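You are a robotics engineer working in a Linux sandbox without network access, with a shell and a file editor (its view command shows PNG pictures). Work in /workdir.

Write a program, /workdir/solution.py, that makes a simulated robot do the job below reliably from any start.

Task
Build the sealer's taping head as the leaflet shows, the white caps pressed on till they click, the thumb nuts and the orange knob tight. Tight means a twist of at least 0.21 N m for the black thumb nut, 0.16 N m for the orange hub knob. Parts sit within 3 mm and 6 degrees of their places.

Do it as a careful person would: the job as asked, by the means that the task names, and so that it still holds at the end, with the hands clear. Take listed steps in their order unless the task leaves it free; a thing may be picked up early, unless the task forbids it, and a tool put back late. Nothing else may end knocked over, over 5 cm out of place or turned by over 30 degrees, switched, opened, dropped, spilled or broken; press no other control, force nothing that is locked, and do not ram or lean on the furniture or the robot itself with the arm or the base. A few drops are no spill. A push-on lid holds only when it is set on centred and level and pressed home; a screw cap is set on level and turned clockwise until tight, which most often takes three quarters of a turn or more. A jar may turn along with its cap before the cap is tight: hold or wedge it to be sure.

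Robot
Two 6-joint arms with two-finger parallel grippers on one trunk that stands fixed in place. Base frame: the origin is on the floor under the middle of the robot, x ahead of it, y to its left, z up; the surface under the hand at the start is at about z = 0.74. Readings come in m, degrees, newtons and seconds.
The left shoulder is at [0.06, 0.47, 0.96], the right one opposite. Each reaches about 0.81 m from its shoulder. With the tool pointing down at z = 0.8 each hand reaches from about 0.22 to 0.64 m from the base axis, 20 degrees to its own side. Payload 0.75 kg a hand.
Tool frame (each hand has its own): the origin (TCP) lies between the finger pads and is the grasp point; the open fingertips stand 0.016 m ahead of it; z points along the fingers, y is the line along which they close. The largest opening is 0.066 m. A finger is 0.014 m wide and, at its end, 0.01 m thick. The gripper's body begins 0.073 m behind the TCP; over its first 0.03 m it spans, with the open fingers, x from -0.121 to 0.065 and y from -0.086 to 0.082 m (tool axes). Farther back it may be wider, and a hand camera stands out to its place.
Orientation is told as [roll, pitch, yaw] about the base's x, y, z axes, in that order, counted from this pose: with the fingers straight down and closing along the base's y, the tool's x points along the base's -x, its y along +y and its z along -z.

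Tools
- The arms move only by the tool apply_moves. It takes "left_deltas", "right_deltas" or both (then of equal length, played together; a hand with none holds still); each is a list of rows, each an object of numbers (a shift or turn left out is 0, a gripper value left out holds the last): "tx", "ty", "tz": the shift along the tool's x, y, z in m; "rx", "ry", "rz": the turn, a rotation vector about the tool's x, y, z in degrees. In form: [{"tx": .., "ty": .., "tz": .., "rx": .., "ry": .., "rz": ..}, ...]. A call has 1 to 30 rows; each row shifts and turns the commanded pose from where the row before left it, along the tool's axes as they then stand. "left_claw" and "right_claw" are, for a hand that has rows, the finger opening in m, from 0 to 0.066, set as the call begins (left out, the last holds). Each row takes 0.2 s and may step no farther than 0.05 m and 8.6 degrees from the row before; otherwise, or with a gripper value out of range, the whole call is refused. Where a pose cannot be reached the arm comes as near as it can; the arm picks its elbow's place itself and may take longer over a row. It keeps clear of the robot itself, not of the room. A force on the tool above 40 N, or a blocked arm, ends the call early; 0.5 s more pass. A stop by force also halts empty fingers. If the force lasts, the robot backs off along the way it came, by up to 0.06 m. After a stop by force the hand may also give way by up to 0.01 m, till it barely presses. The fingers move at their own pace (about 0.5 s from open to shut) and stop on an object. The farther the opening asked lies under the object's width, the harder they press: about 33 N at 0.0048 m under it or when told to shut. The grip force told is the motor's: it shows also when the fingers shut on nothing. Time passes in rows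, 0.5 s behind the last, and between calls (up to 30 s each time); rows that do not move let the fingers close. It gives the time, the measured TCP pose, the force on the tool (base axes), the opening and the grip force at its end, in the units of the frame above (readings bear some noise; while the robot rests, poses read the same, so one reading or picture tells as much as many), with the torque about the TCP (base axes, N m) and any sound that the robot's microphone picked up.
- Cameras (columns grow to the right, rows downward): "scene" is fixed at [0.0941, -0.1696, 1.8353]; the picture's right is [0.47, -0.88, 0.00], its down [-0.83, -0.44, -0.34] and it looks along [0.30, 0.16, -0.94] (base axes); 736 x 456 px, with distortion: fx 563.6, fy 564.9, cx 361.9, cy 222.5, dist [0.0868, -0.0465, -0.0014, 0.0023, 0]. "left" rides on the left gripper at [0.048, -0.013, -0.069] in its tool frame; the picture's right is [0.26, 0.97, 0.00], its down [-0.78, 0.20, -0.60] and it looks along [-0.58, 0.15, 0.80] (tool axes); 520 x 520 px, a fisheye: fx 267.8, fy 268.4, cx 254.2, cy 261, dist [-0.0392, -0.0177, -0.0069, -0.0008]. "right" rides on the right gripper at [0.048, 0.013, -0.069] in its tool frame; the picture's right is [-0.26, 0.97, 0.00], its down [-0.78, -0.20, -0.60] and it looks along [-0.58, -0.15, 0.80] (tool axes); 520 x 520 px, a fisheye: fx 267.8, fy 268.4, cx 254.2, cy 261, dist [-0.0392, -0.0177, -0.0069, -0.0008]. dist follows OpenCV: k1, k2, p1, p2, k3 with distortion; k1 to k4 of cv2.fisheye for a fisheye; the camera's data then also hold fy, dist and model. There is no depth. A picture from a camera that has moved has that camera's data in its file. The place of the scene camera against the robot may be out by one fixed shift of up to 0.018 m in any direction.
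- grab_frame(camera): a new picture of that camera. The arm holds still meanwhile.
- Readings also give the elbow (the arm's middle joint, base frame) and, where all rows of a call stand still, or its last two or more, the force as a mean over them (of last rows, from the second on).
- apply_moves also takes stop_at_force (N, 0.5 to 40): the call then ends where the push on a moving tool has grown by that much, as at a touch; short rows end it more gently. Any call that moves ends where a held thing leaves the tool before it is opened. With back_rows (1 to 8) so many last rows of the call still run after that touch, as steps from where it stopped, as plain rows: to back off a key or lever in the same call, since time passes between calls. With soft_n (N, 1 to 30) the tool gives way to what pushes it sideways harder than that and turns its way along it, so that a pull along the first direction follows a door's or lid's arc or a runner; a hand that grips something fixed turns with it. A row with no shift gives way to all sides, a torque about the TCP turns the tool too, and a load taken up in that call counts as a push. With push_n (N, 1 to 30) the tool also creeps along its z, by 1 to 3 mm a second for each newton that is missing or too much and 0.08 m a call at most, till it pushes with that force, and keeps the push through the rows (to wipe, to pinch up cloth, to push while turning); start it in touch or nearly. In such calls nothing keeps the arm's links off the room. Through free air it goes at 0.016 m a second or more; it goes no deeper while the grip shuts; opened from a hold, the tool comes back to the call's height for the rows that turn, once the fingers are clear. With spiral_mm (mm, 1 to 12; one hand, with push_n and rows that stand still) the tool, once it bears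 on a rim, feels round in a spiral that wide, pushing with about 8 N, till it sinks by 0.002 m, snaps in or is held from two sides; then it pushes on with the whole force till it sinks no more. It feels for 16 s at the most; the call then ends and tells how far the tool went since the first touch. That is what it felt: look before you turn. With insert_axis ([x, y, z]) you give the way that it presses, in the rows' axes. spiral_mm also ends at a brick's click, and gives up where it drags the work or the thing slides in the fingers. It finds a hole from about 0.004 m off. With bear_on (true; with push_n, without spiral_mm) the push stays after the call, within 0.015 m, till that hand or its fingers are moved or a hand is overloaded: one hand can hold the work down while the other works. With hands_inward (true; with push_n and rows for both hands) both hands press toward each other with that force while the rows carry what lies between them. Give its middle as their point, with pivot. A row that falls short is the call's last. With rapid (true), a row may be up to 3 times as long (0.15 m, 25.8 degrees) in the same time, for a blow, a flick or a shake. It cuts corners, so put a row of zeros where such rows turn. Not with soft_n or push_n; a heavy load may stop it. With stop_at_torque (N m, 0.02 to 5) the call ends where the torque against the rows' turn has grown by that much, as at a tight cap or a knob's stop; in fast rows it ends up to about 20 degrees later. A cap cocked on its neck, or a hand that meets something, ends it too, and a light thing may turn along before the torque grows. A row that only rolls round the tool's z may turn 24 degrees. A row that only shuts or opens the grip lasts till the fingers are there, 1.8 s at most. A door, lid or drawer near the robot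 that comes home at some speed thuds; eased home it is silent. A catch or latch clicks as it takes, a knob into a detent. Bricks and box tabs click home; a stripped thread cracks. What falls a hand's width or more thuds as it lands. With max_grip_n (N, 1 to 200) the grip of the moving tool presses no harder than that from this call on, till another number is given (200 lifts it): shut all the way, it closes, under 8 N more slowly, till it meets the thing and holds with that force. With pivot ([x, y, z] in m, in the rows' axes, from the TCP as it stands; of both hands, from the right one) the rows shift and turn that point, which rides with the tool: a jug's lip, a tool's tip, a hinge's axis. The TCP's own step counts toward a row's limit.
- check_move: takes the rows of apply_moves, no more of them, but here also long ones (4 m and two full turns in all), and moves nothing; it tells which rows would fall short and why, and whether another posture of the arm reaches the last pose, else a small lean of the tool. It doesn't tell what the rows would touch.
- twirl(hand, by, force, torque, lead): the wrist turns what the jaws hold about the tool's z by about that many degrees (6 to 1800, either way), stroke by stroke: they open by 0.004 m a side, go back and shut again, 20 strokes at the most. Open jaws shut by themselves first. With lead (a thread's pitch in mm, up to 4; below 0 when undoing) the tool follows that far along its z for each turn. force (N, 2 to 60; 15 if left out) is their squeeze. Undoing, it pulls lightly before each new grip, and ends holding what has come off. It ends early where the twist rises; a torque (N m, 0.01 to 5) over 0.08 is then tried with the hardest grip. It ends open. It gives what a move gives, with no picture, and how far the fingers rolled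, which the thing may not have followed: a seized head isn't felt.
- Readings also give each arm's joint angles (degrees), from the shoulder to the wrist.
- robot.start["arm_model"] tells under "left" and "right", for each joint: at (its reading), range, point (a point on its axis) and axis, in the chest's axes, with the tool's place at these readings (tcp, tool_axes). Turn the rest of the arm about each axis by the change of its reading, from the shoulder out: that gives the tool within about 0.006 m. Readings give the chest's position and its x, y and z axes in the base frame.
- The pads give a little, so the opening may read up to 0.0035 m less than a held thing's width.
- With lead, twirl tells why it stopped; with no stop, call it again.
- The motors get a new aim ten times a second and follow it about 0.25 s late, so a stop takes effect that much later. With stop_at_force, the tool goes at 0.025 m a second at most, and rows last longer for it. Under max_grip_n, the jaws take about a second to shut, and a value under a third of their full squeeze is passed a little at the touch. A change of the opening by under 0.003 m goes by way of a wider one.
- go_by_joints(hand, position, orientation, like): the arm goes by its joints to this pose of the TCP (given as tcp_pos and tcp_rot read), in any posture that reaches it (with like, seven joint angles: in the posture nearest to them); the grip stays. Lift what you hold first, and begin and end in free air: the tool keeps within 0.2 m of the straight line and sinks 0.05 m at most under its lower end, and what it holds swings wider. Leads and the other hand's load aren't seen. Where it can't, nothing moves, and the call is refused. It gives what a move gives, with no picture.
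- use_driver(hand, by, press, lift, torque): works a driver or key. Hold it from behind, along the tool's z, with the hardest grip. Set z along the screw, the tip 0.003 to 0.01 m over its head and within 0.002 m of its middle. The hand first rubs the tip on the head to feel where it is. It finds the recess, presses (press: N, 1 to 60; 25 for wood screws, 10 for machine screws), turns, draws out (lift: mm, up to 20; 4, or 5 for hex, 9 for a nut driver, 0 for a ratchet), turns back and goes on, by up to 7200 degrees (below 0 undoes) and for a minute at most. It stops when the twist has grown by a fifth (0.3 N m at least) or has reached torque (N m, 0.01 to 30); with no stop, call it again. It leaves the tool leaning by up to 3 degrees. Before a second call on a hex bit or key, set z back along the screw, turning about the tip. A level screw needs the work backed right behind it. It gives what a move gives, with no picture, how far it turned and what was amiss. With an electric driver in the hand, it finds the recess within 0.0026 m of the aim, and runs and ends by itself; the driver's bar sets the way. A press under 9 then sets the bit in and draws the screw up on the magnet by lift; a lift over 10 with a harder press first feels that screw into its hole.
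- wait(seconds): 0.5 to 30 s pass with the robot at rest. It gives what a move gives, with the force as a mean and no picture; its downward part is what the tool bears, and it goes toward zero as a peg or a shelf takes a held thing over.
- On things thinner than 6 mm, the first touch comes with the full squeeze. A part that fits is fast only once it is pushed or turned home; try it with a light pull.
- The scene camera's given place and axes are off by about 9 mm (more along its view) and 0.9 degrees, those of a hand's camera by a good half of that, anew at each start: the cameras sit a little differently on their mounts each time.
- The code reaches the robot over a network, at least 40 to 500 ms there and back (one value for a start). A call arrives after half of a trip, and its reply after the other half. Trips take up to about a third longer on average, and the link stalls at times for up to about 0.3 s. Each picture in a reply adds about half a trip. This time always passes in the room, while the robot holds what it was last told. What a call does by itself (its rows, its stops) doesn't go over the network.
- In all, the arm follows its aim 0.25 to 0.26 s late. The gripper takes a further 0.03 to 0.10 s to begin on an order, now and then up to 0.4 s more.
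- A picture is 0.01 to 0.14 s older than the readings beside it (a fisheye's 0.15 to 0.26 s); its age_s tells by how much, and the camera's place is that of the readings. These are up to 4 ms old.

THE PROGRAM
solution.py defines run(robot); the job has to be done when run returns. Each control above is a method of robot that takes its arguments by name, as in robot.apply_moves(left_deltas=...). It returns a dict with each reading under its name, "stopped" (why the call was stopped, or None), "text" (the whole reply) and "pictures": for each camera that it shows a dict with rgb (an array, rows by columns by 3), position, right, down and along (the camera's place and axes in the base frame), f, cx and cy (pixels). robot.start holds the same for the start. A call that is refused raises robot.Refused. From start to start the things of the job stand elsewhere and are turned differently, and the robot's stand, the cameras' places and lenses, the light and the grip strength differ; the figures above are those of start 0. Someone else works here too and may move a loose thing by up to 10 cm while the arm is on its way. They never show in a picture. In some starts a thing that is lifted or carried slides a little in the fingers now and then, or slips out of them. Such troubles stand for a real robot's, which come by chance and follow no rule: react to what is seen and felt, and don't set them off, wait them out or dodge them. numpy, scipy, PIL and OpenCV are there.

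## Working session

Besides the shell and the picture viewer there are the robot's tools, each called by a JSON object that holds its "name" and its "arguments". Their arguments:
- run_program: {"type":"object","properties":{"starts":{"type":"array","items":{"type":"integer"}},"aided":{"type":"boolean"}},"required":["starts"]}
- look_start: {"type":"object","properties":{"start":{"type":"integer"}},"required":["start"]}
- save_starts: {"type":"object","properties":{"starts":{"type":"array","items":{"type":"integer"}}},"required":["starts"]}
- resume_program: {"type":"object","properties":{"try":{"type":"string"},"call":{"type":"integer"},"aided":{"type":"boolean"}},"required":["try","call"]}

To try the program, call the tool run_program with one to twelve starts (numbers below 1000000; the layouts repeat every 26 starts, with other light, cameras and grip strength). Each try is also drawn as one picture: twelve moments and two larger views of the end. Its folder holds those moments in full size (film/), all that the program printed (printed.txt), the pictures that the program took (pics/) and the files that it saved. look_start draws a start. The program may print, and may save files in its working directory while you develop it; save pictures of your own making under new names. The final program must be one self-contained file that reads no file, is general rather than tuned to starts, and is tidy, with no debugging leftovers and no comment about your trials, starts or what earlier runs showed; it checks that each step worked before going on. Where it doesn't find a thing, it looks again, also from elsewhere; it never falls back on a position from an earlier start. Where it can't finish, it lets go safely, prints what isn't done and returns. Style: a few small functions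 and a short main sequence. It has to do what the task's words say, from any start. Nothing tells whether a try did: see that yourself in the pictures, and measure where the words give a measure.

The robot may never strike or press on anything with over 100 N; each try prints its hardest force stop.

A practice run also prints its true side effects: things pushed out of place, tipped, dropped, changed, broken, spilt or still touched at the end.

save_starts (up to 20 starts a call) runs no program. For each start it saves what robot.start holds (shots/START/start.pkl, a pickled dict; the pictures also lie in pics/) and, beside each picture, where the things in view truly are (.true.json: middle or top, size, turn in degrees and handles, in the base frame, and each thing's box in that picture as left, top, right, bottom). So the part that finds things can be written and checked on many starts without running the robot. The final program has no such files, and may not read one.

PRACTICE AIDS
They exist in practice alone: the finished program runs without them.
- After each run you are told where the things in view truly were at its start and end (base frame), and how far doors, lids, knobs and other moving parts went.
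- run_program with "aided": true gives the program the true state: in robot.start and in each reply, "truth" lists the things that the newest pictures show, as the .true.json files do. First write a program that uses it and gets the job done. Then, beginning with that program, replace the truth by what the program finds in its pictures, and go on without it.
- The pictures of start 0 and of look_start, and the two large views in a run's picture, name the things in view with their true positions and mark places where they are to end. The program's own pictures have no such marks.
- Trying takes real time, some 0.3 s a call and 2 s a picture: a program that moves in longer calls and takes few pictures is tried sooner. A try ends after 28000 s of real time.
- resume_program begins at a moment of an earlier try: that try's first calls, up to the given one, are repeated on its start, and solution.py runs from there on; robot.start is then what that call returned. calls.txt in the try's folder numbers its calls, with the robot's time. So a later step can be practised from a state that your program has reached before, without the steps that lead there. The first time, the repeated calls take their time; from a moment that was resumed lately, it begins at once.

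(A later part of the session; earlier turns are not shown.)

{"name": "run_program", "arguments": {"starts": [0,3]}}

```text
start 0: the program ran to its end; ended at 34 s after 176 calls; force stops 0; side effects: none; picture: runs/013_start0/film.png
truly, at the start (base frame, m): black swing arm middle [0.431, 0.262, 0.773], turned -6.0 degrees; red rubber roller middle [0.364, -0.282, 0.775], turned -178.0 degrees; blue swing arm middle [0.608, 0.241, 0.773], turned -1.0 degrees; black rubber roller middle [0.463, -0.461, 0.765], turned 17.0 degrees; link bar middle [0.476, 0.342, 0.76], turned -4.0 degrees; white guide roller middle [0.419, -0.364, 0.777], turned 73.0 degrees; knurled brass roller middle [0.734, -0.269, 0.767], turned -71.0 degrees; white guide roller middle [0.463, -0.315, 0.777], turned 57.0 degrees; spacer tube middle [0.364, -0.15, 0.77], turned 67.0 degrees; spacer tube middle [0.346, -0.101, 0.77], turned -9.0 degrees; spacer tube middle [0.495, -0.258, 0.78], turned -76.0 degrees; yellow cover plate middle [0.521, 0.487, 0.773], turned 11.0 degrees; tape hub middle [0.603, -0.056, 0.773], turned -168.0 degrees; small tape roll middle [0.56, 0.132, 0.764], turned 76.0 degrees; axle cap middle [0.604, 0.026, 0.747], turned -153.0 degrees; axle cap middle [0.657, -0.151, 0.747], turned 122.0 degrees
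truly, at the end (base frame, m): black swing arm middle [0.431, 0.262, 0.773], turned -6.0 degrees; red rubber roller middle [0.364, -0.282, 0.775], turned -178.0 degrees; blue swing arm middle [0.608, 0.241, 0.773], turned -1.0 degrees; black rubber roller middle [0.463, -0.461, 0.765], turned 17.0 degrees; link bar middle [0.476, 0.342, 0.76], turned -4.0 degrees; white guide roller middle [0.419, -0.364, 0.777], turned 73.0 degrees; knurled brass roller middle [0.734, -0.269, 0.767], turned -71.0 degrees; white guide roller middle [0.463, -0.315, 0.777], turned 57.0 degrees; spacer tube middle [0.364, -0.15, 0.77], turned 67.0 degrees; spacer tube middle [0.346, -0.101, 0.77], turned -9.0 degrees; spacer tube middle [0.495, -0.258, 0.78], turned -76.0 degrees; yellow cover plate middle [0.521, 0.487, 0.773], turned 11.0 degrees; tape hub middle [0.603, -0.056, 0.773], turned -168.0 degrees; small tape roll middle [0.56, 0.132, 0.764], turned 76.0 degrees; axle cap middle [0.604, 0.026, 0.747], turned -153.0 degrees; axle cap middle [0.657, -0.151, 0.747], turned 122.0 degrees

start 3: the program ran to its end; ended at 17 s after 176 calls; force stops 0; side effects: none; picture: runs/013_start3/film.png
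truly, at the start (base frame, m): black swing arm middle [0.41, 0.138, 0.773], turned 175.0 degrees; red rubber roller middle [0.389, -0.19, 0.765], turned -7.0 degrees; blue swing arm middle [0.557, 0.161, 0.773], turned 7.0 degrees; black rubber roller middle [0.617, -0.618, 0.765], turned -16.0 degrees; link bar middle [0.502, 0.237, 0.76], turned -14.0 degrees; white guide roller middle [0.628, -0.399, 0.777], turned -178.0 degrees; knurled brass roller middle [0.533, -0.618, 0.767], turned -147.0 degrees; white guide roller middle [0.686, -0.572, 0.767], turned 7.0 degrees; spacer tube middle [0.405, -0.445, 0.78], turned -106.0 degrees; spacer tube middle [0.422, -0.4, 0.78], turned 133.0 degrees; spacer tube middle [0.563, -0.311, 0.77], turned -179.0 degrees; yellow cover plate middle [0.608, 0.337, 0.772], turned 174.0 degrees; tape hub middle [0.618, -0.223, 0.773], turned 128.0 degrees; small tape roll middle [0.607, 0.043, 0.764], turned 102.0 degrees; axle cap middle [0.468, -0.591, 0.747], turned -4.0 degrees; axle cap middle [0.71, -0.278, 0.747], turned 56.0 degrees
truly, at the end (base frame, m): black swing arm middle [0.41, 0.138, 0.773], turned 175.0 degrees; red rubber roller middle [0.389, -0.19, 0.765], turned -7.0 degrees; blue swing arm middle [0.557, 0.161, 0.773], turned 7.0 degrees; black rubber roller middle [0.617, -0.618, 0.765], turned -16.0 degrees; link bar middle [0.502, 0.237, 0.76], turned -14.0 degrees; white guide roller middle [0.628, -0.399, 0.777], turned -178.0 degrees; knurled brass roller middle [0.533, -0.618, 0.767], turned -147.0 degrees; white guide roller middle [0.686, -0.572, 0.767], turned 7.0 degrees; spacer tube middle [0.405, -0.445, 0.78], turned -106.0 degrees; spacer tube middle [0.422, -0.4, 0.78], turned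 133.0 degrees; spacer tube middle [0.563, -0.311, 0.77], turned -179.0 degrees; yellow cover plate middle [0.608, 0.337, 0.772], turned 174.0 degrees; tape hub middle [0.618, -0.223, 0.773], turned 128.0 degrees; small tape roll middle [0.607, 0.043, 0.764], turned 102.0 degrees; axle cap middle [0.468, -0.591, 0.747], turned -4.0 degrees; axle cap middle [0.71, -0.278, 0.747], turned 56.0 degrees
```

```bash
cd /workdir && ls && wc -l src/*.py dev/*.py && ls runs | tail -30 && cat build.py
```

```text
build.py
dev
ex1.py
ex2.py
ex3.py
ex4.py
lg.sh
lib0.py
pics
runs
shots
solution.py
src
start0
tmp
  185 src/a_base.py
   60 src/b_parts.py
  217 src/c_view.py
   60 src/d_hand.py
  103 src/e_kinematics.py
  207 src/f_find.py
  240 src/g_plan.py
  190 src/h_arm.py
  172 src/i_bench.py
  255 src/j_skills.py
   93 dev/log.py
   27 dev/play1.py
   24 dev/probe1.py
   34 dev/survey1.py
   12 dev/try1.py
   12 dev/try2.py
 1891 total
007_start6
008_start0
008_start2
008_start27
009_start13
009_start14
009_start16
009_start17
009_start18
009_start19
009_start20
009_start21
009_start22
009_start24
009_start5
009_start6
010_start0
010_start1
011_start0
011_start2
012_start0
012_start1
012_start11
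012_start14
012_start16
012_start2
012_start4
012_start9
013_start0
013_start3
import glob,sys
src=''.join(open(f).read() for f in sorted(glob.glob('/workdir/src/*.py')))
open('/workdir/tmp/sol.py','w').write(src)
if len(sys.argv)>1:
    extra=''.join('\n\n'+open('/workdir/dev/'+a+'.py').read() for a in sys.argv[1:] if a!='final')
    open('/workdir/solution.py','w').write(src+extra)
```

```bash
cd /workdir && cat src/a_base.py src/b_parts.py src/c_view.py
```

```text
"""Builds the sealer's taping head. Lengths are in mm and angles in degrees throughout."""
from collections import namedtuple

import cv2
import numpy as np
from scipy.optimize import least_squares
from scipy.spatial.transform import Rotation

cv2.setNumThreads(1)


# ---------------------------------------------------------------- poses

def pose(xyz=(0, 0, 0), rot=np.eye(3)):
    T = np.eye(4)
    T[:3, :3], T[:3, 3] = rot, xyz
    return T


def turn(axes, degrees):
    return Rotation.from_euler(axes, degrees, degrees=True).as_matrix()


def spin(vector):
    return Rotation.from_rotvec(vector, degrees=True).as_matrix()


def spin_of(rot):
    return Rotation.from_matrix(rot).as_rotvec(degrees=True)


def inv(T):
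    return pose(-T[:3, :3].T @ T[:3, 3], T[:3, :3].T)


def put(T, points):
    return np.asarray(points) @ T[:3, :3].T + T[:3, 3]


def length(v):
    return np.sqrt(np.square(v).sum(-1))


def unit(v):
    return v / np.maximum(length(v), 1e-9)[..., None]


def ramp(x, zero, one):
    return np.clip((x - zero) / (one - zero), 0, 1)


def grid(*ranges):
    return np.stack(np.meshgrid(*ranges, indexing='ij'), -1).astype(np.float32)


# ---------------------------------------------------------------- shapes

# An upright prism: the rectangle of half sizes hx, hy around (x, y), grown by the radius r.
Solid = namedtuple('Solid', 'colour r z0 z1 x y hx hy yaw', defaults=(0, 0, 0, 0, 0))
FLUSH = ('hole', 'bush', 'core')
CORNERS = np.array([(1, 1), (-1, 1), (-1, -1), (1, -1), (1, 1)])


def outline(solid, step):
    """Points round a prism's cross-section and their outward normals, in the prism's own axes."""
    corners, points, normals = CORNERS * (solid.hx, solid.hy), [], []
    for k in range(4):
        n = int(round(np.pi / 2 * solid.r / step))
        angle = (k + (np.arange(n) + .5) / max(n, 1)) * np.pi / 2
        normals.append(np.c_[np.cos(angle), np.sin(angle)])
        points.append(corners[k] + solid.r * normals[-1])
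        n = int(length(corners[k + 1] - corners[k]) / step)
        along = (np.arange(n)[:, None] + .5) / max(n, 1)
        normals.append(np.tile(np.roll([(0, 1), (-1, 0), (0, -1), (1, 0)], -k, 0)[0], (n, 1)))
        points.append(corners[k] * (1 - along) + corners[k + 1] * along + solid.r * normals[-1])
    return np.vstack(points), np.vstack(normals)


def surface(solid, step=2):
    """Points all over a prism, in its own axes."""
    ring = outline(solid, min(step, solid.r))[0]
    face = grid(*(np.arange(-half, half, step) for half in (solid.hx + solid.r, solid.hy + solid.r))).reshape(-1, 2)
    face = face[length(np.maximum(abs(face) - (solid.hx, solid.hy), 0)) < solid.r]
    levels = np.linspace(solid.z0, solid.z1, int((solid.z1 - solid.z0) / step) + 2)
    return np.vstack([np.c_[points, np.full(len(points), z)]
                      for points, heights in ((ring, levels), (face, levels[[0, -1]])) for z in heights])


class Shape:
    """A rigid body made of prisms, with sample points on its rims and along its rounded sides."""

    def __init__(self, *solids):
        self.solids = solids
        self.frames = np.array([pose((s.x, s.y, 0), turn('z', s.yaw)) for s in solids])
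        self.sizes = np.array([(s.r, s.z0, s.z1, s.hx, s.hy) for s in solids], float)
        self.flush = np.array([s.colour in FLUSH for s in solids])
        self.colours = np.array([s.colour for s in solids])
        rims, sides = [], []
        for k, (s, frame) in enumerate(zip(solids, self.frames)):
            points, normals = outline(s, np.clip((s.r + max(s.hx, s.hy)) / 8, 1.2, 4))
            ones, rot = np.ones(len(points)), frame[:3, :3]
            for z, up in ((s.z1, 1), (s.z0, -1)):
                rims.append(np.c_[put(frame, np.c_[points, z * ones]), normals @ rot.T[:2], up * ones, k * ones])
            for sx, sy in {tuple(c * np.sign((s.hx, s.hy))) for c in CORNERS} if not self.flush[k] else ():
                sides += [(*put(frame, (sx * s.hx, sy * s.hy, z)), *sx * rot[:2, 0], *sy * rot[:2, 1], way, k)
                          for z in np.arange(s.z0 + 1.5, s.z1 - 1, 2) for way in (-1, 1)]
        self.rims, self.sides = np.vstack(rims), np.array(sides).reshape(-1, 9)
        low, high = self.rims[:, :3].min(0), self.rims[:, :3].max(0)
        self.centre, self.radius = (low + high) / 2, length(high - low) / 2
        self.skin = np.vstack([put(frame, surface(s)) for s, frame in zip(solids, self.frames) if s.colour not in FLUSH])
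        for s in solids:
            if s.colour == 'hole' and s.r > 10:
                self.skin = self.skin[length(self.skin[:, :2]) > s.r]

    def distance(self, points):
        """How far the points are from the body, below zero inside it."""
        least = np.inf
        for (r, z0, z1, hx, hy), frame in zip(self.sizes[~self.flush], self.frames[~self.flush]):
            local = put(inv(frame), points)
            across = abs(local[..., :2]) - (hx, hy)
            across = length(np.maximum(across, 0)) + np.minimum(across.max(-1), 0) - r
            along = np.maximum(z0 - local[..., 2], local[..., 2] - z1)
            outside = np.hypot(np.maximum(across, 0), np.maximum(along, 0))
            least = np.minimum(least, outside + np.minimum(np.maximum(across, along), 0))
        return least

    def probes(self, rot):
        """For the body turned by rot: low points just inside its parts of the main colour, and points beside it."""
        points, side, up, owner = np.split(self.rims, (3, 6, 7), 1)
        owner = owner[:, 0].astype(int)
        main, depth = self.colours[owner] == self.colours[0], np.diff(self.sizes[owner, 1:3]) * up * (0, 0, 1)
        inside, outside = (np.vstack([(points + step * side - d)[main] for d in (unit(depth), depth / 3)]) for step in (-2, 5))
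        outside = np.vstack([outside, (points - 3 * side + 6 * unit(depth))[main]])
        beside = abs(np.vstack([side[main], side[main], unit(depth)[main]]) @ rot[2]) < .75
        inside, outside = inside @ rot.T, outside[beside & (self.distance(outside) > 3)] @ rot.T
        if self.colours[0] == 'steel':
            inside = inside[inside[:, 2] > inside[:, 2].max() - 4]
        top = (points @ rot[2]).min() + 66
        return [np.random.default_rng(0).permutation(a[a[:, 2] < top])[:80] for a in (inside, outside)]

    def edges(self, eye):
        """The edge points that face the eye: place, outward normal, prism, and whether it is an outline."""
        points, side, up, owner = np.split(self.rims, (3, 6, 7), 1)
        owner, sight = owner[:, 0].astype(int), eye - points
        face, flank = sight[:, 2] * up[:, 0] > 0, ((sight * side).sum(1) > 0) & ~self.flush[owner]
        normals = unit(np.cross(sight, np.cross((0, 0, 1), side)))
        normals *= np.sign((normals * np.where(face[:, None], side, up * (0, 0, 1))).sum(1))[:, None]
        rims = [a[face | flank] for a in (points, normals, owner, face != flank)]
        centres, first, second, way, owner = np.split(self.sides, (3, 5, 7, 8), 1)
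        owner, sight = owner[:, 0].astype(int), eye[:2] - centres[:, :2]
        radius = self.sizes[owner, 0]
        angle = np.arctan2(sight[:, 1], sight[:, 0]) + way[:, 0] * np.arccos(np.minimum(radius / length(sight), 1))
        normals = np.c_[np.cos(angle), np.sin(angle), 0 * angle]
        keep = (radius < length(sight)) & ((normals[:, :2] * first).sum(1) >= 0) & ((normals[:, :2] * second).sum(1) >= 0)
        sides = [a[keep] for a in (centres + radius[:, None] * normals, normals, owner, keep)]
        return [np.concatenate(pair) for pair in zip(rims, sides)]

    def hides(self, eye, points, owner=-1):
        """Which of the points lie behind or inside the body, seen from the eye."""
        r, z0, z1, hx, hy = self.sizes.T[..., None]
        start = np.einsum('kji,kj->ki', self.frames[:, :3, :3], eye - self.frames[:, :3, 3])[:, None]
        way = (points - eye) @ self.frames[:, :3, :3]
        slab = (np.array([z0 + .3, z1 - .3]) - start[..., 2]) / (way[..., 2] + 1e-9)
        enter, leave = np.maximum(slab.min(0), 0), np.minimum(slab.max(0), 1)
        half, start, way = np.stack([hx, hy], -1), start[..., :2], way[..., :2]
        scaled = way / (half + r[..., None]) ** 2
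        nearest = np.clip(-(start * scaled).sum(-1) / ((way * scaled).sum(-1) + 1e-9), enter, leave)
        inside = length(np.maximum(abs(start + nearest[..., None] * way) - half, 0)) < r - .3
        other = np.arange(len(r))[:, None] != owner
        return ((enter < leave) & inside & other)[~self.flush].any(0)


class Thing:
    """A body of one of the known kinds at a pose in the base frame."""

    def __init__(self, kind, T):
        self.kind, self.T, self.loose, self.support, self.level = kind, T, kind not in FURNITURE, 0, False

    @property
    def shape(self):
        return SHAPES[self.kind]

    @property
    def centre(self):
        return put(self.T, self.shape.centre)


# ---------------------------------------------------------------- the parts, each with z = 0 at its foot

TABLE = 740
POSTS = [(38, 134), (38, -134), (-39, 12)]
AXLES = [(37, 58), (27, 0), (33, -58)]
PIVOTS = [(-15, 100), (-15, -100)]
MAST = (135, -30)
AXLE_AT, BLACK_PIN_AT, BLUE_PIN_AT, LINK_HOLE_AT = 85, -32, 34.5, 103


def roller(colour, radius, height, bore, *more):
    return Shape(Solid(colour, radius, 0, height), Solid('hole', bore, 0, height), *more)


def rubber_roller(colour):
    return Shape(Solid(colour, 24, 1.2, 48.8), Solid('bush', 10.4, 0, 50), Solid('hole', 5.6, 0, 50))


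def swing_arm(colour, pin):
    tail = min(pin, 0)
    return Shape(Solid(colour, 8.9, 0, 5.8, (AXLE_AT + tail) / 2, 0, (AXLE_AT - tail) / 2),
                 Solid(colour, 10.9, 0, 55.8), Solid('hole', 5.8, 0, 55.8),
                 Solid('steel', 4.9, 6, 57.6, AXLE_AT), Solid('steel', 2.7, 58, 65.6, AXLE_AT),
                 Solid('steel', 5.8, 6, 13.8, pin), Solid('steel', 2.9, 14, 28.5, pin))


SHAPES = {
    'plate': Shape(
        Solid('yellow', 8, 12.3, 15.8, 0, 0, 47, 142), Solid('grey', 1, 0, 11.8, 0, 0, 49, 179),
        Solid('grey', 8, 12, 15.8, 102, -30, 46, 14), Solid('steel', 3.8, 16, 91.5, *MAST),
        *(Solid('steel', 3.8, 16, 87.7, *at) for at in POSTS),
        *(Solid('steel', 3.9, 16, 71.6, *at) for at in AXLES),
        *(Solid('steel', 4.9, 16, 71.7, *at) for at in PIVOTS),
        *(Solid('steel', 2.4, 16, 25.4, x, side * y) for x, y in ((-28, 74.5), (-43.5, 99.5)) for side in (1, -1)),
        *(Solid('steel', 2, 16, 20.2, 3, side * 160.5, 6, 13.5) for side in (1, -1))),
    'board': Shape(Solid('wood', .5, 0, 9.5, 0, 0, 164, 99),
                   *(Solid('wood', 2.6, 9.5, 27.5, x, y) for x in (0, 66, 132) for y in (-66, 0, 66) if x or y > 0)),
    'leaflet': Shape(Solid('white', .5, 0, 1, 0, 0, 149.5, 209.5)),
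    'rack': Shape(*(Solid('white', 1, 0, 15.3, x, 0, 6, 84) for x in (65, -65)), Solid('white', .5, 0, 4, 0, 0, 60, 11.3)),
    'cover': Shape(
        Solid('yellow', 8, 0, 3.8, 0, 0, 47, 142), Solid('ruddy', 6, 4, 16, 10), Solid('ruddy', 10.9, 16, 33.6, 10),
        Solid('bush', 1, 3.5, 3.9, -27, -79, 12, 33), *(Solid('hole', 4.6, 0, 3.8, *at) for at in POSTS)),
    'roll': Shape(Solid('brown', 57.9, 0, 48), Solid('core', 40.5, 0, 48), Solid('hole', 37.6, 0, 48)),
    'hub': Shape(Solid('black', 44.9, 0, 3.6), Solid('black', 10.9, 3.6, 65.4), Solid('hole', 4.4, 0, 65.4),
                 *(Solid('black', 2, 3.6, 45.2, *turn('z', a)[:2, 0] * 22, 13, 0, a) for a in (90, 210, 330))),
    'black arm': swing_arm('black', BLACK_PIN_AT),
    'blue arm': swing_arm('blue', BLUE_PIN_AT),
    'link': Shape(Solid('grey', 8.9, 0, 8.8, 0, 0, LINK_HOLE_AT),
                  *(Solid('hole', 4.2, 0, 8.8, side * LINK_HOLE_AT) for side in (1, -1))),
    'red roller': rubber_roller('red'),
    'black roller': rubber_roller('black'),
    'brass roller': roller('brass', 13.8, 53.3, 4.7),
    'white roller': roller('white', 11.9, 53.6, 4.6),
    'knob': Shape(Solid('orange', 17, 7, 19), Solid('orange', 9.4, 0, 7), Solid('hole', 4.3, 0, 19),
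                  *(Solid('orange', 6, 7, 18.2, *turn('z', a)[:2, 0] * 13.4) for a in range(0, 360, 60))),
    'nut': Shape(Solid('black', 13.6, 6.5, 15.7), Solid('black', 8.9, 0, 6.5), Solid('hole', 4.2, 0, 15.7)),
    'cap': Shape(Solid('white', 8.9, 0, 12.1), Solid('hole', 3.6, 0, 8)),
    'tube': roller('steel', 7.9, 59.6, 4.4)}


# ---------------------------------------------------------------- pictures

TABLE_RGB = np.array([96., 116., 100.])


def colour_tables():
    """For each named colour, how well each of 64**3 white-balanced RGB values fits it."""
    rgb = np.indices((64, 64, 64)).reshape(3, -1).T.astype(np.float32) * 4 + 2
    hue, saturation, value = cv2.cvtColor(rgb[None], cv2.COLOR_RGB2HSV)[0].T
    light = rgb.mean(1) + 5
    warmth, greenness = (rgb[:, 0] - rgb[:, 2]) / light, (rgb[:, 1] - rgb[:, ::2].mean(1)) / light
    dark, neutral = ramp(light, 62, 48), ramp(greenness, .12, .08)

    def near(middle, half):
        return ramp(abs((hue - middle + 180) % 360 - 180), half + 5, half)

    tables = {
        'green': ramp(abs(warmth + .02), .16, .1) * (1 - neutral) * (1 - dark),
        'yellow': near(52, 9) * ramp(saturation, .5, .65) * ramp(value, 70, 110),
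        'brass': near(50, 16) * ramp(saturation, .4, .52) * ramp(value, 25, 40),
        'red': near(3, 10) * ramp(saturation, .45, .6) * ramp(value, 40, 60),
        'orange': near(21, 6) * ramp(saturation, .58, .7) * ramp(value, 80, 120),
        'blue': near(222, 15) * ramp(saturation, .2, .35) * ramp(value, 30, 45),
        'wood': near(31, 8) * ramp(saturation, .25, .33) * ramp(saturation, .68, .58) * ramp(value, 60, 85),
        'brown': np.maximum(ramp(warmth, .05, .14) * ramp(light, 150, 125), dark) * ramp(abs(warmth - .2), .45, .35),
        'black': np.maximum(ramp(light, 100, 80) * neutral, dark) * ramp(abs(warmth) * light, 24, 14),
        'white': ramp(light, 70, 110) * ramp(abs(warmth), .42, .3) * neutral,
        'grey': ramp(light, 55, 75) * ramp(abs(warmth), .35, .22) * neutral,
        'steel': 1 + 0 * value, 'hole': 1 + 0 * value}
    return dict(tables, bush=tables['white'], core=tables['wood'], ruddy=np.maximum(tables['red'], tables['orange']))


COLOURS = colour_tables()


class View:
    """A white-balanced picture of a hand's fisheye camera and the camera's pose T."""

    def __init__(self, picture, gain=np.ones(3)):
        self.lens = [np.array(v, np.float32) for v in (
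            (picture['f'], picture['fy']), (picture['cx'], picture['cy']), picture['dist'])]
        self.T = pose(1000 * np.array(picture['position']), np.array([picture[k] for k in ('right', 'down', 'along')]).T)
        self.T[:3, :3] = spin(spin_of(self.T[:3, :3]))
        rgb = np.ascontiguousarray(picture['rgb'])
        hue, saturation, value = cv2.split(cv2.cvtColor(rgb, cv2.COLOR_RGB2HSV))
        table = (hue > 45) & (hue < 100) & (saturation > 20) & (value > 45)
        self.gain = TABLE_RGB / np.median(rgb[table], 0) if table.mean() > .02 else gain
        self.rgb = cv2.GaussianBlur(rgb * self.gain.astype(np.float32), (0, 0), .6)
        self.code = np.minimum(self.rgb / 4, 63).astype(np.int32) @ np.array((4096, 64, 1), np.int32)
        self.lit = np.zeros(rgb.shape[:2], np.uint8)
        self.lit[5:-5, 5:-5] = cv2.circle(self.lit.copy(), tuple(map(int, self.lens[1])), 270, 1, -1)[5:-5, 5:-5]
        self.clear = self.lit

    @property
    def eye(self):
        return self.T[:3, 3]

    def pixels(self, points):
        focus, centre, k = self.lens
        local = ((points - self.eye) @ self.T[:3, :3]).astype(np.float32)
        radius = np.hypot(local[..., 0], local[..., 1]) + 1e-6
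        angle = np.minimum(np.arctan2(radius, local[..., 2]), 1.4)
        a2 = angle * angle
        scale = angle * (1 + a2 * (k[0] + a2 * (k[1] + a2 * (k[2] + a2 * k[3])))) / radius
        return local[..., :2] * scale[..., None] * focus + centre

    def at(self, image, pixels):
        index = np.clip(np.rint(pixels), 0, np.array(image.shape[1::-1]) - 1).astype(np.int32)
        return image[index[..., 1], index[..., 0]]

    def blank(self, bodies, margin):
        """Leaves the convex hulls of these sets of points, and nothing else, out of all measurements."""
        self.clear = self.lit.copy()
        for points in bodies:
            hull = cv2.convexHull(np.rint(self.pixels(points)).astype(np.int32))
            cv2.fillConvexPoly(self.clear, hull, 0)
            cv2.polylines(self.clear, [hull], True, 0, 2 * margin)


# Edge points of a model, and for each the picture's edges across it: their offsets in pixels and strengths.
Trace = namedtuple('Trace', 'points normals scale offsets strengths')


def visible_edges(view, thing, scene):
    """The thing's edge points that no other thing of the scene and no finger hides."""
    eye = put(inv(thing.T), view.eye)
    points, normals, owner, outer = thing.shape.edges(eye)
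    seen = ~thing.shape.hides(eye, points, owner)
    points, normals = put(thing.T, points), normals @ thing.T[:3, :3].T
    seen &= view.at(view.clear, view.pixels(points)) > 0
    sight = thing.centre - view.eye
    for other in scene:
        apart = other.centre - view.eye
        apart = length(apart - sight * np.clip(apart @ sight / (sight @ sight), 0, 1))
        if other is not thing and apart < other.shape.radius + thing.shape.radius:
            back = inv(other.T)
            seen[seen] = ~other.shape.hides(put(back, view.eye), put(back, points[seen]))
    return points[seen], normals[seen], thing.shape.colours[owner[seen]], outer[seen]


def trace(view, points, normals, colours, outer, reach):
    """Looks for the edges of the right colour in the picture, up to reach pixels to both sides of each point."""
    if not len(points):
        return Trace(points, normals, np.ones(0), *np.zeros((2, 0, 2 * reach + 1)))
    pixels = view.pixels(points)
    along = unit(view.pixels(points + .3 * np.cross(unit(points - view.eye), normals)) - pixels)
    across = along[:, ::-1] * np.float32((1, -1))
    scale = ((view.pixels(points + .3 * normals) - pixels) * across).sum(1) / .3
    across *= np.sign(scale)[:, None]
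    steps = np.arange(-reach - 2, reach + 3, dtype=np.float32)
    line = pixels[:, None] + steps[:, None] * across[:, None]
    one, two = (cv2.remap(view.rgb, line + side * along[:, None], None, cv2.INTER_LINEAR) for side in (-.7, .7))
    change = (one + two)[:, 2:] - (one + two)[:, :-2]
    slope, skew = length(change) / 4, length(one - two)[:, 2:-2] / 1.4
    before, peak, after = slope[:, :-2], slope[:, 1:-1], slope[:, 2:]
    offsets = steps[2:-2] + np.clip((after - before) / (2 * (2 * peak - before - after) + 1e-6), -.5, .5)
    strengths = (peak >= before) * (peak > after) * peak ** 2 / (peak ** 2 + 2 * skew ** 2 + 25)
    code, member = view.at(view.code, line), np.empty(line.shape[:2], np.float32)
    for colour in set(colours):
        member[colours == colour] = COLOURS[colour][code[colours == colour]]
    inside, outside = member[:, :-4], member[:, 4:]
    plain, hole = np.isin(colours, ('steel', 'hole'))[:, None], (colours == 'hole')[:, None]
    strengths *= np.where(plain, .7, inside * np.where(outer[:, None], 1 - .7 * outside, .6 * outside))
    strengths *= (~hole | (change[:, 1:-1].sum(-1) > 0)) * view.at(view.clear, line[:, 2:-2])
    return Trace(points, normals, abs(scale), offsets, strengths)


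def match(found, expected, blur):
    """For each point the edge that best fits the expected offset: how far it is from that, and its weight."""
    miss = found.offsets - expected[:, None]
    weight = found.strengths / (1 + (miss / blur) ** 2) ** 2
    rows, best = np.arange(len(miss)), weight.argmax(1)
    return miss[rows, best], weight[rows, best]


def align(look, frame, spread, reach):
    """The rigid motion that brings a model onto its edges in the pictures.

    look(motion, reach) traces the moved model. The motion is about the given frame, whose three shifts and
    three turns are expected to stay within spread. Also gives the motion's six numbers and their information."""
    x, prior = np.zeros(6), np.diag(np.array(spread, float) ** -2)
    motion, information = np.eye(4), prior
    for span in [r for r in (40, 20, 10, 5) if r < reach * 1.4] + [3, 2]:
        found = look(motion, span)
        normals, arms = found.normals @ frame[:3, :3], put(inv(frame), found.points) - x[:3]
        slopes = np.c_[normals, np.radians(np.cross(arms, normals))] * found.scale[:, None]
        step = np.zeros(6)
        for blur in span * np.array((1, .7, .5, .5)):
            miss, weight = match(found, slopes @ step, blur)
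            weighted = slopes.T * weight / (1 + blur ** 2 / 2)
            information = weighted @ slopes + prior
            step += np.linalg.solve(information, weighted @ miss - prior @ (x + step))
        x += step
        motion = frame @ pose(x[:3], spin(x[3:])) @ inv(frame)
    return motion, x, information


def traced(things, views, scene, reach):
    traces = [trace(view, *visible_edges(view, thing, scene), reach) for view in views for thing in things]
    return Trace(*map(np.concatenate, zip(*traces)))


def fit_things(things, views, scene, spread, reach, frame=None):
    """Moves things, as one body, to where the pictures show them; about the first's centre unless a frame is given."""
    starts = [thing.T for thing in things]

    def look(motion, span):
        for thing, start in zip(things, starts):
            thing.T = motion @ start
        return traced(things, views, scene, span)

    motion = align(look, pose(things[0].centre) if frame is None else frame, spread, reach)[0]
    for thing, start in zip(things, starts):
        thing.T = motion @ start


def search_fit(things, views, scene, spread, frame, offsets):
    """Fits things from where they are and from the most promising offsets (in the frame); keeps the best fit."""
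    starts = [thing.T for thing in things]

    def shifted(offset):
        for thing, start in zip(things, starts):
            thing.T = frame @ offset @ inv(frame) @ start
        return things

    fits = []
    for k, offset in enumerate([np.eye(4)] + sorted(offsets, key=lambda o: -support(shifted(o), views, scene, 5)[0])[:3]):
        fit_things(shifted(offset), views, scene, spread, 10, frame)
        fits.append((*support(things, views, scene), .93 if k else 1, [thing.T for thing in things]))
    score, _, _, best = max(fits, key=lambda fit: fit[0] * fit[1] ** .5 * fit[2])
    for thing, T in zip(things, best):
        thing.T = T
    return score


def fit_camera(view, things, scene, spread, reach):
    """Moves the camera to where the things, as the picture shows them, put it."""
    edges = [np.concatenate(part) for part in zip(*(visible_edges(view, thing, scene) for thing in things))]
    start = view.T

    def look(motion, span):
        view.T = inv(motion) @ start
        found = trace(view, *edges, span)
        return found._replace(points=put(motion, found.points), normals=found.normals @ motion[:3, :3].T)

    motion, _, information = align(look, pose(view.eye), spread, reach)
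    view.T = inv(motion) @ start
    return information


def support(things, views, scene, reach=2):
    """How well the pictures bear out the things' edges (0 to 1), and how many edge points they show."""
    found = traced(things, views, scene, reach)
    count = len(found.points)
    return match(found, np.zeros(count), reach)[1].sum() / (count + 5), count
```

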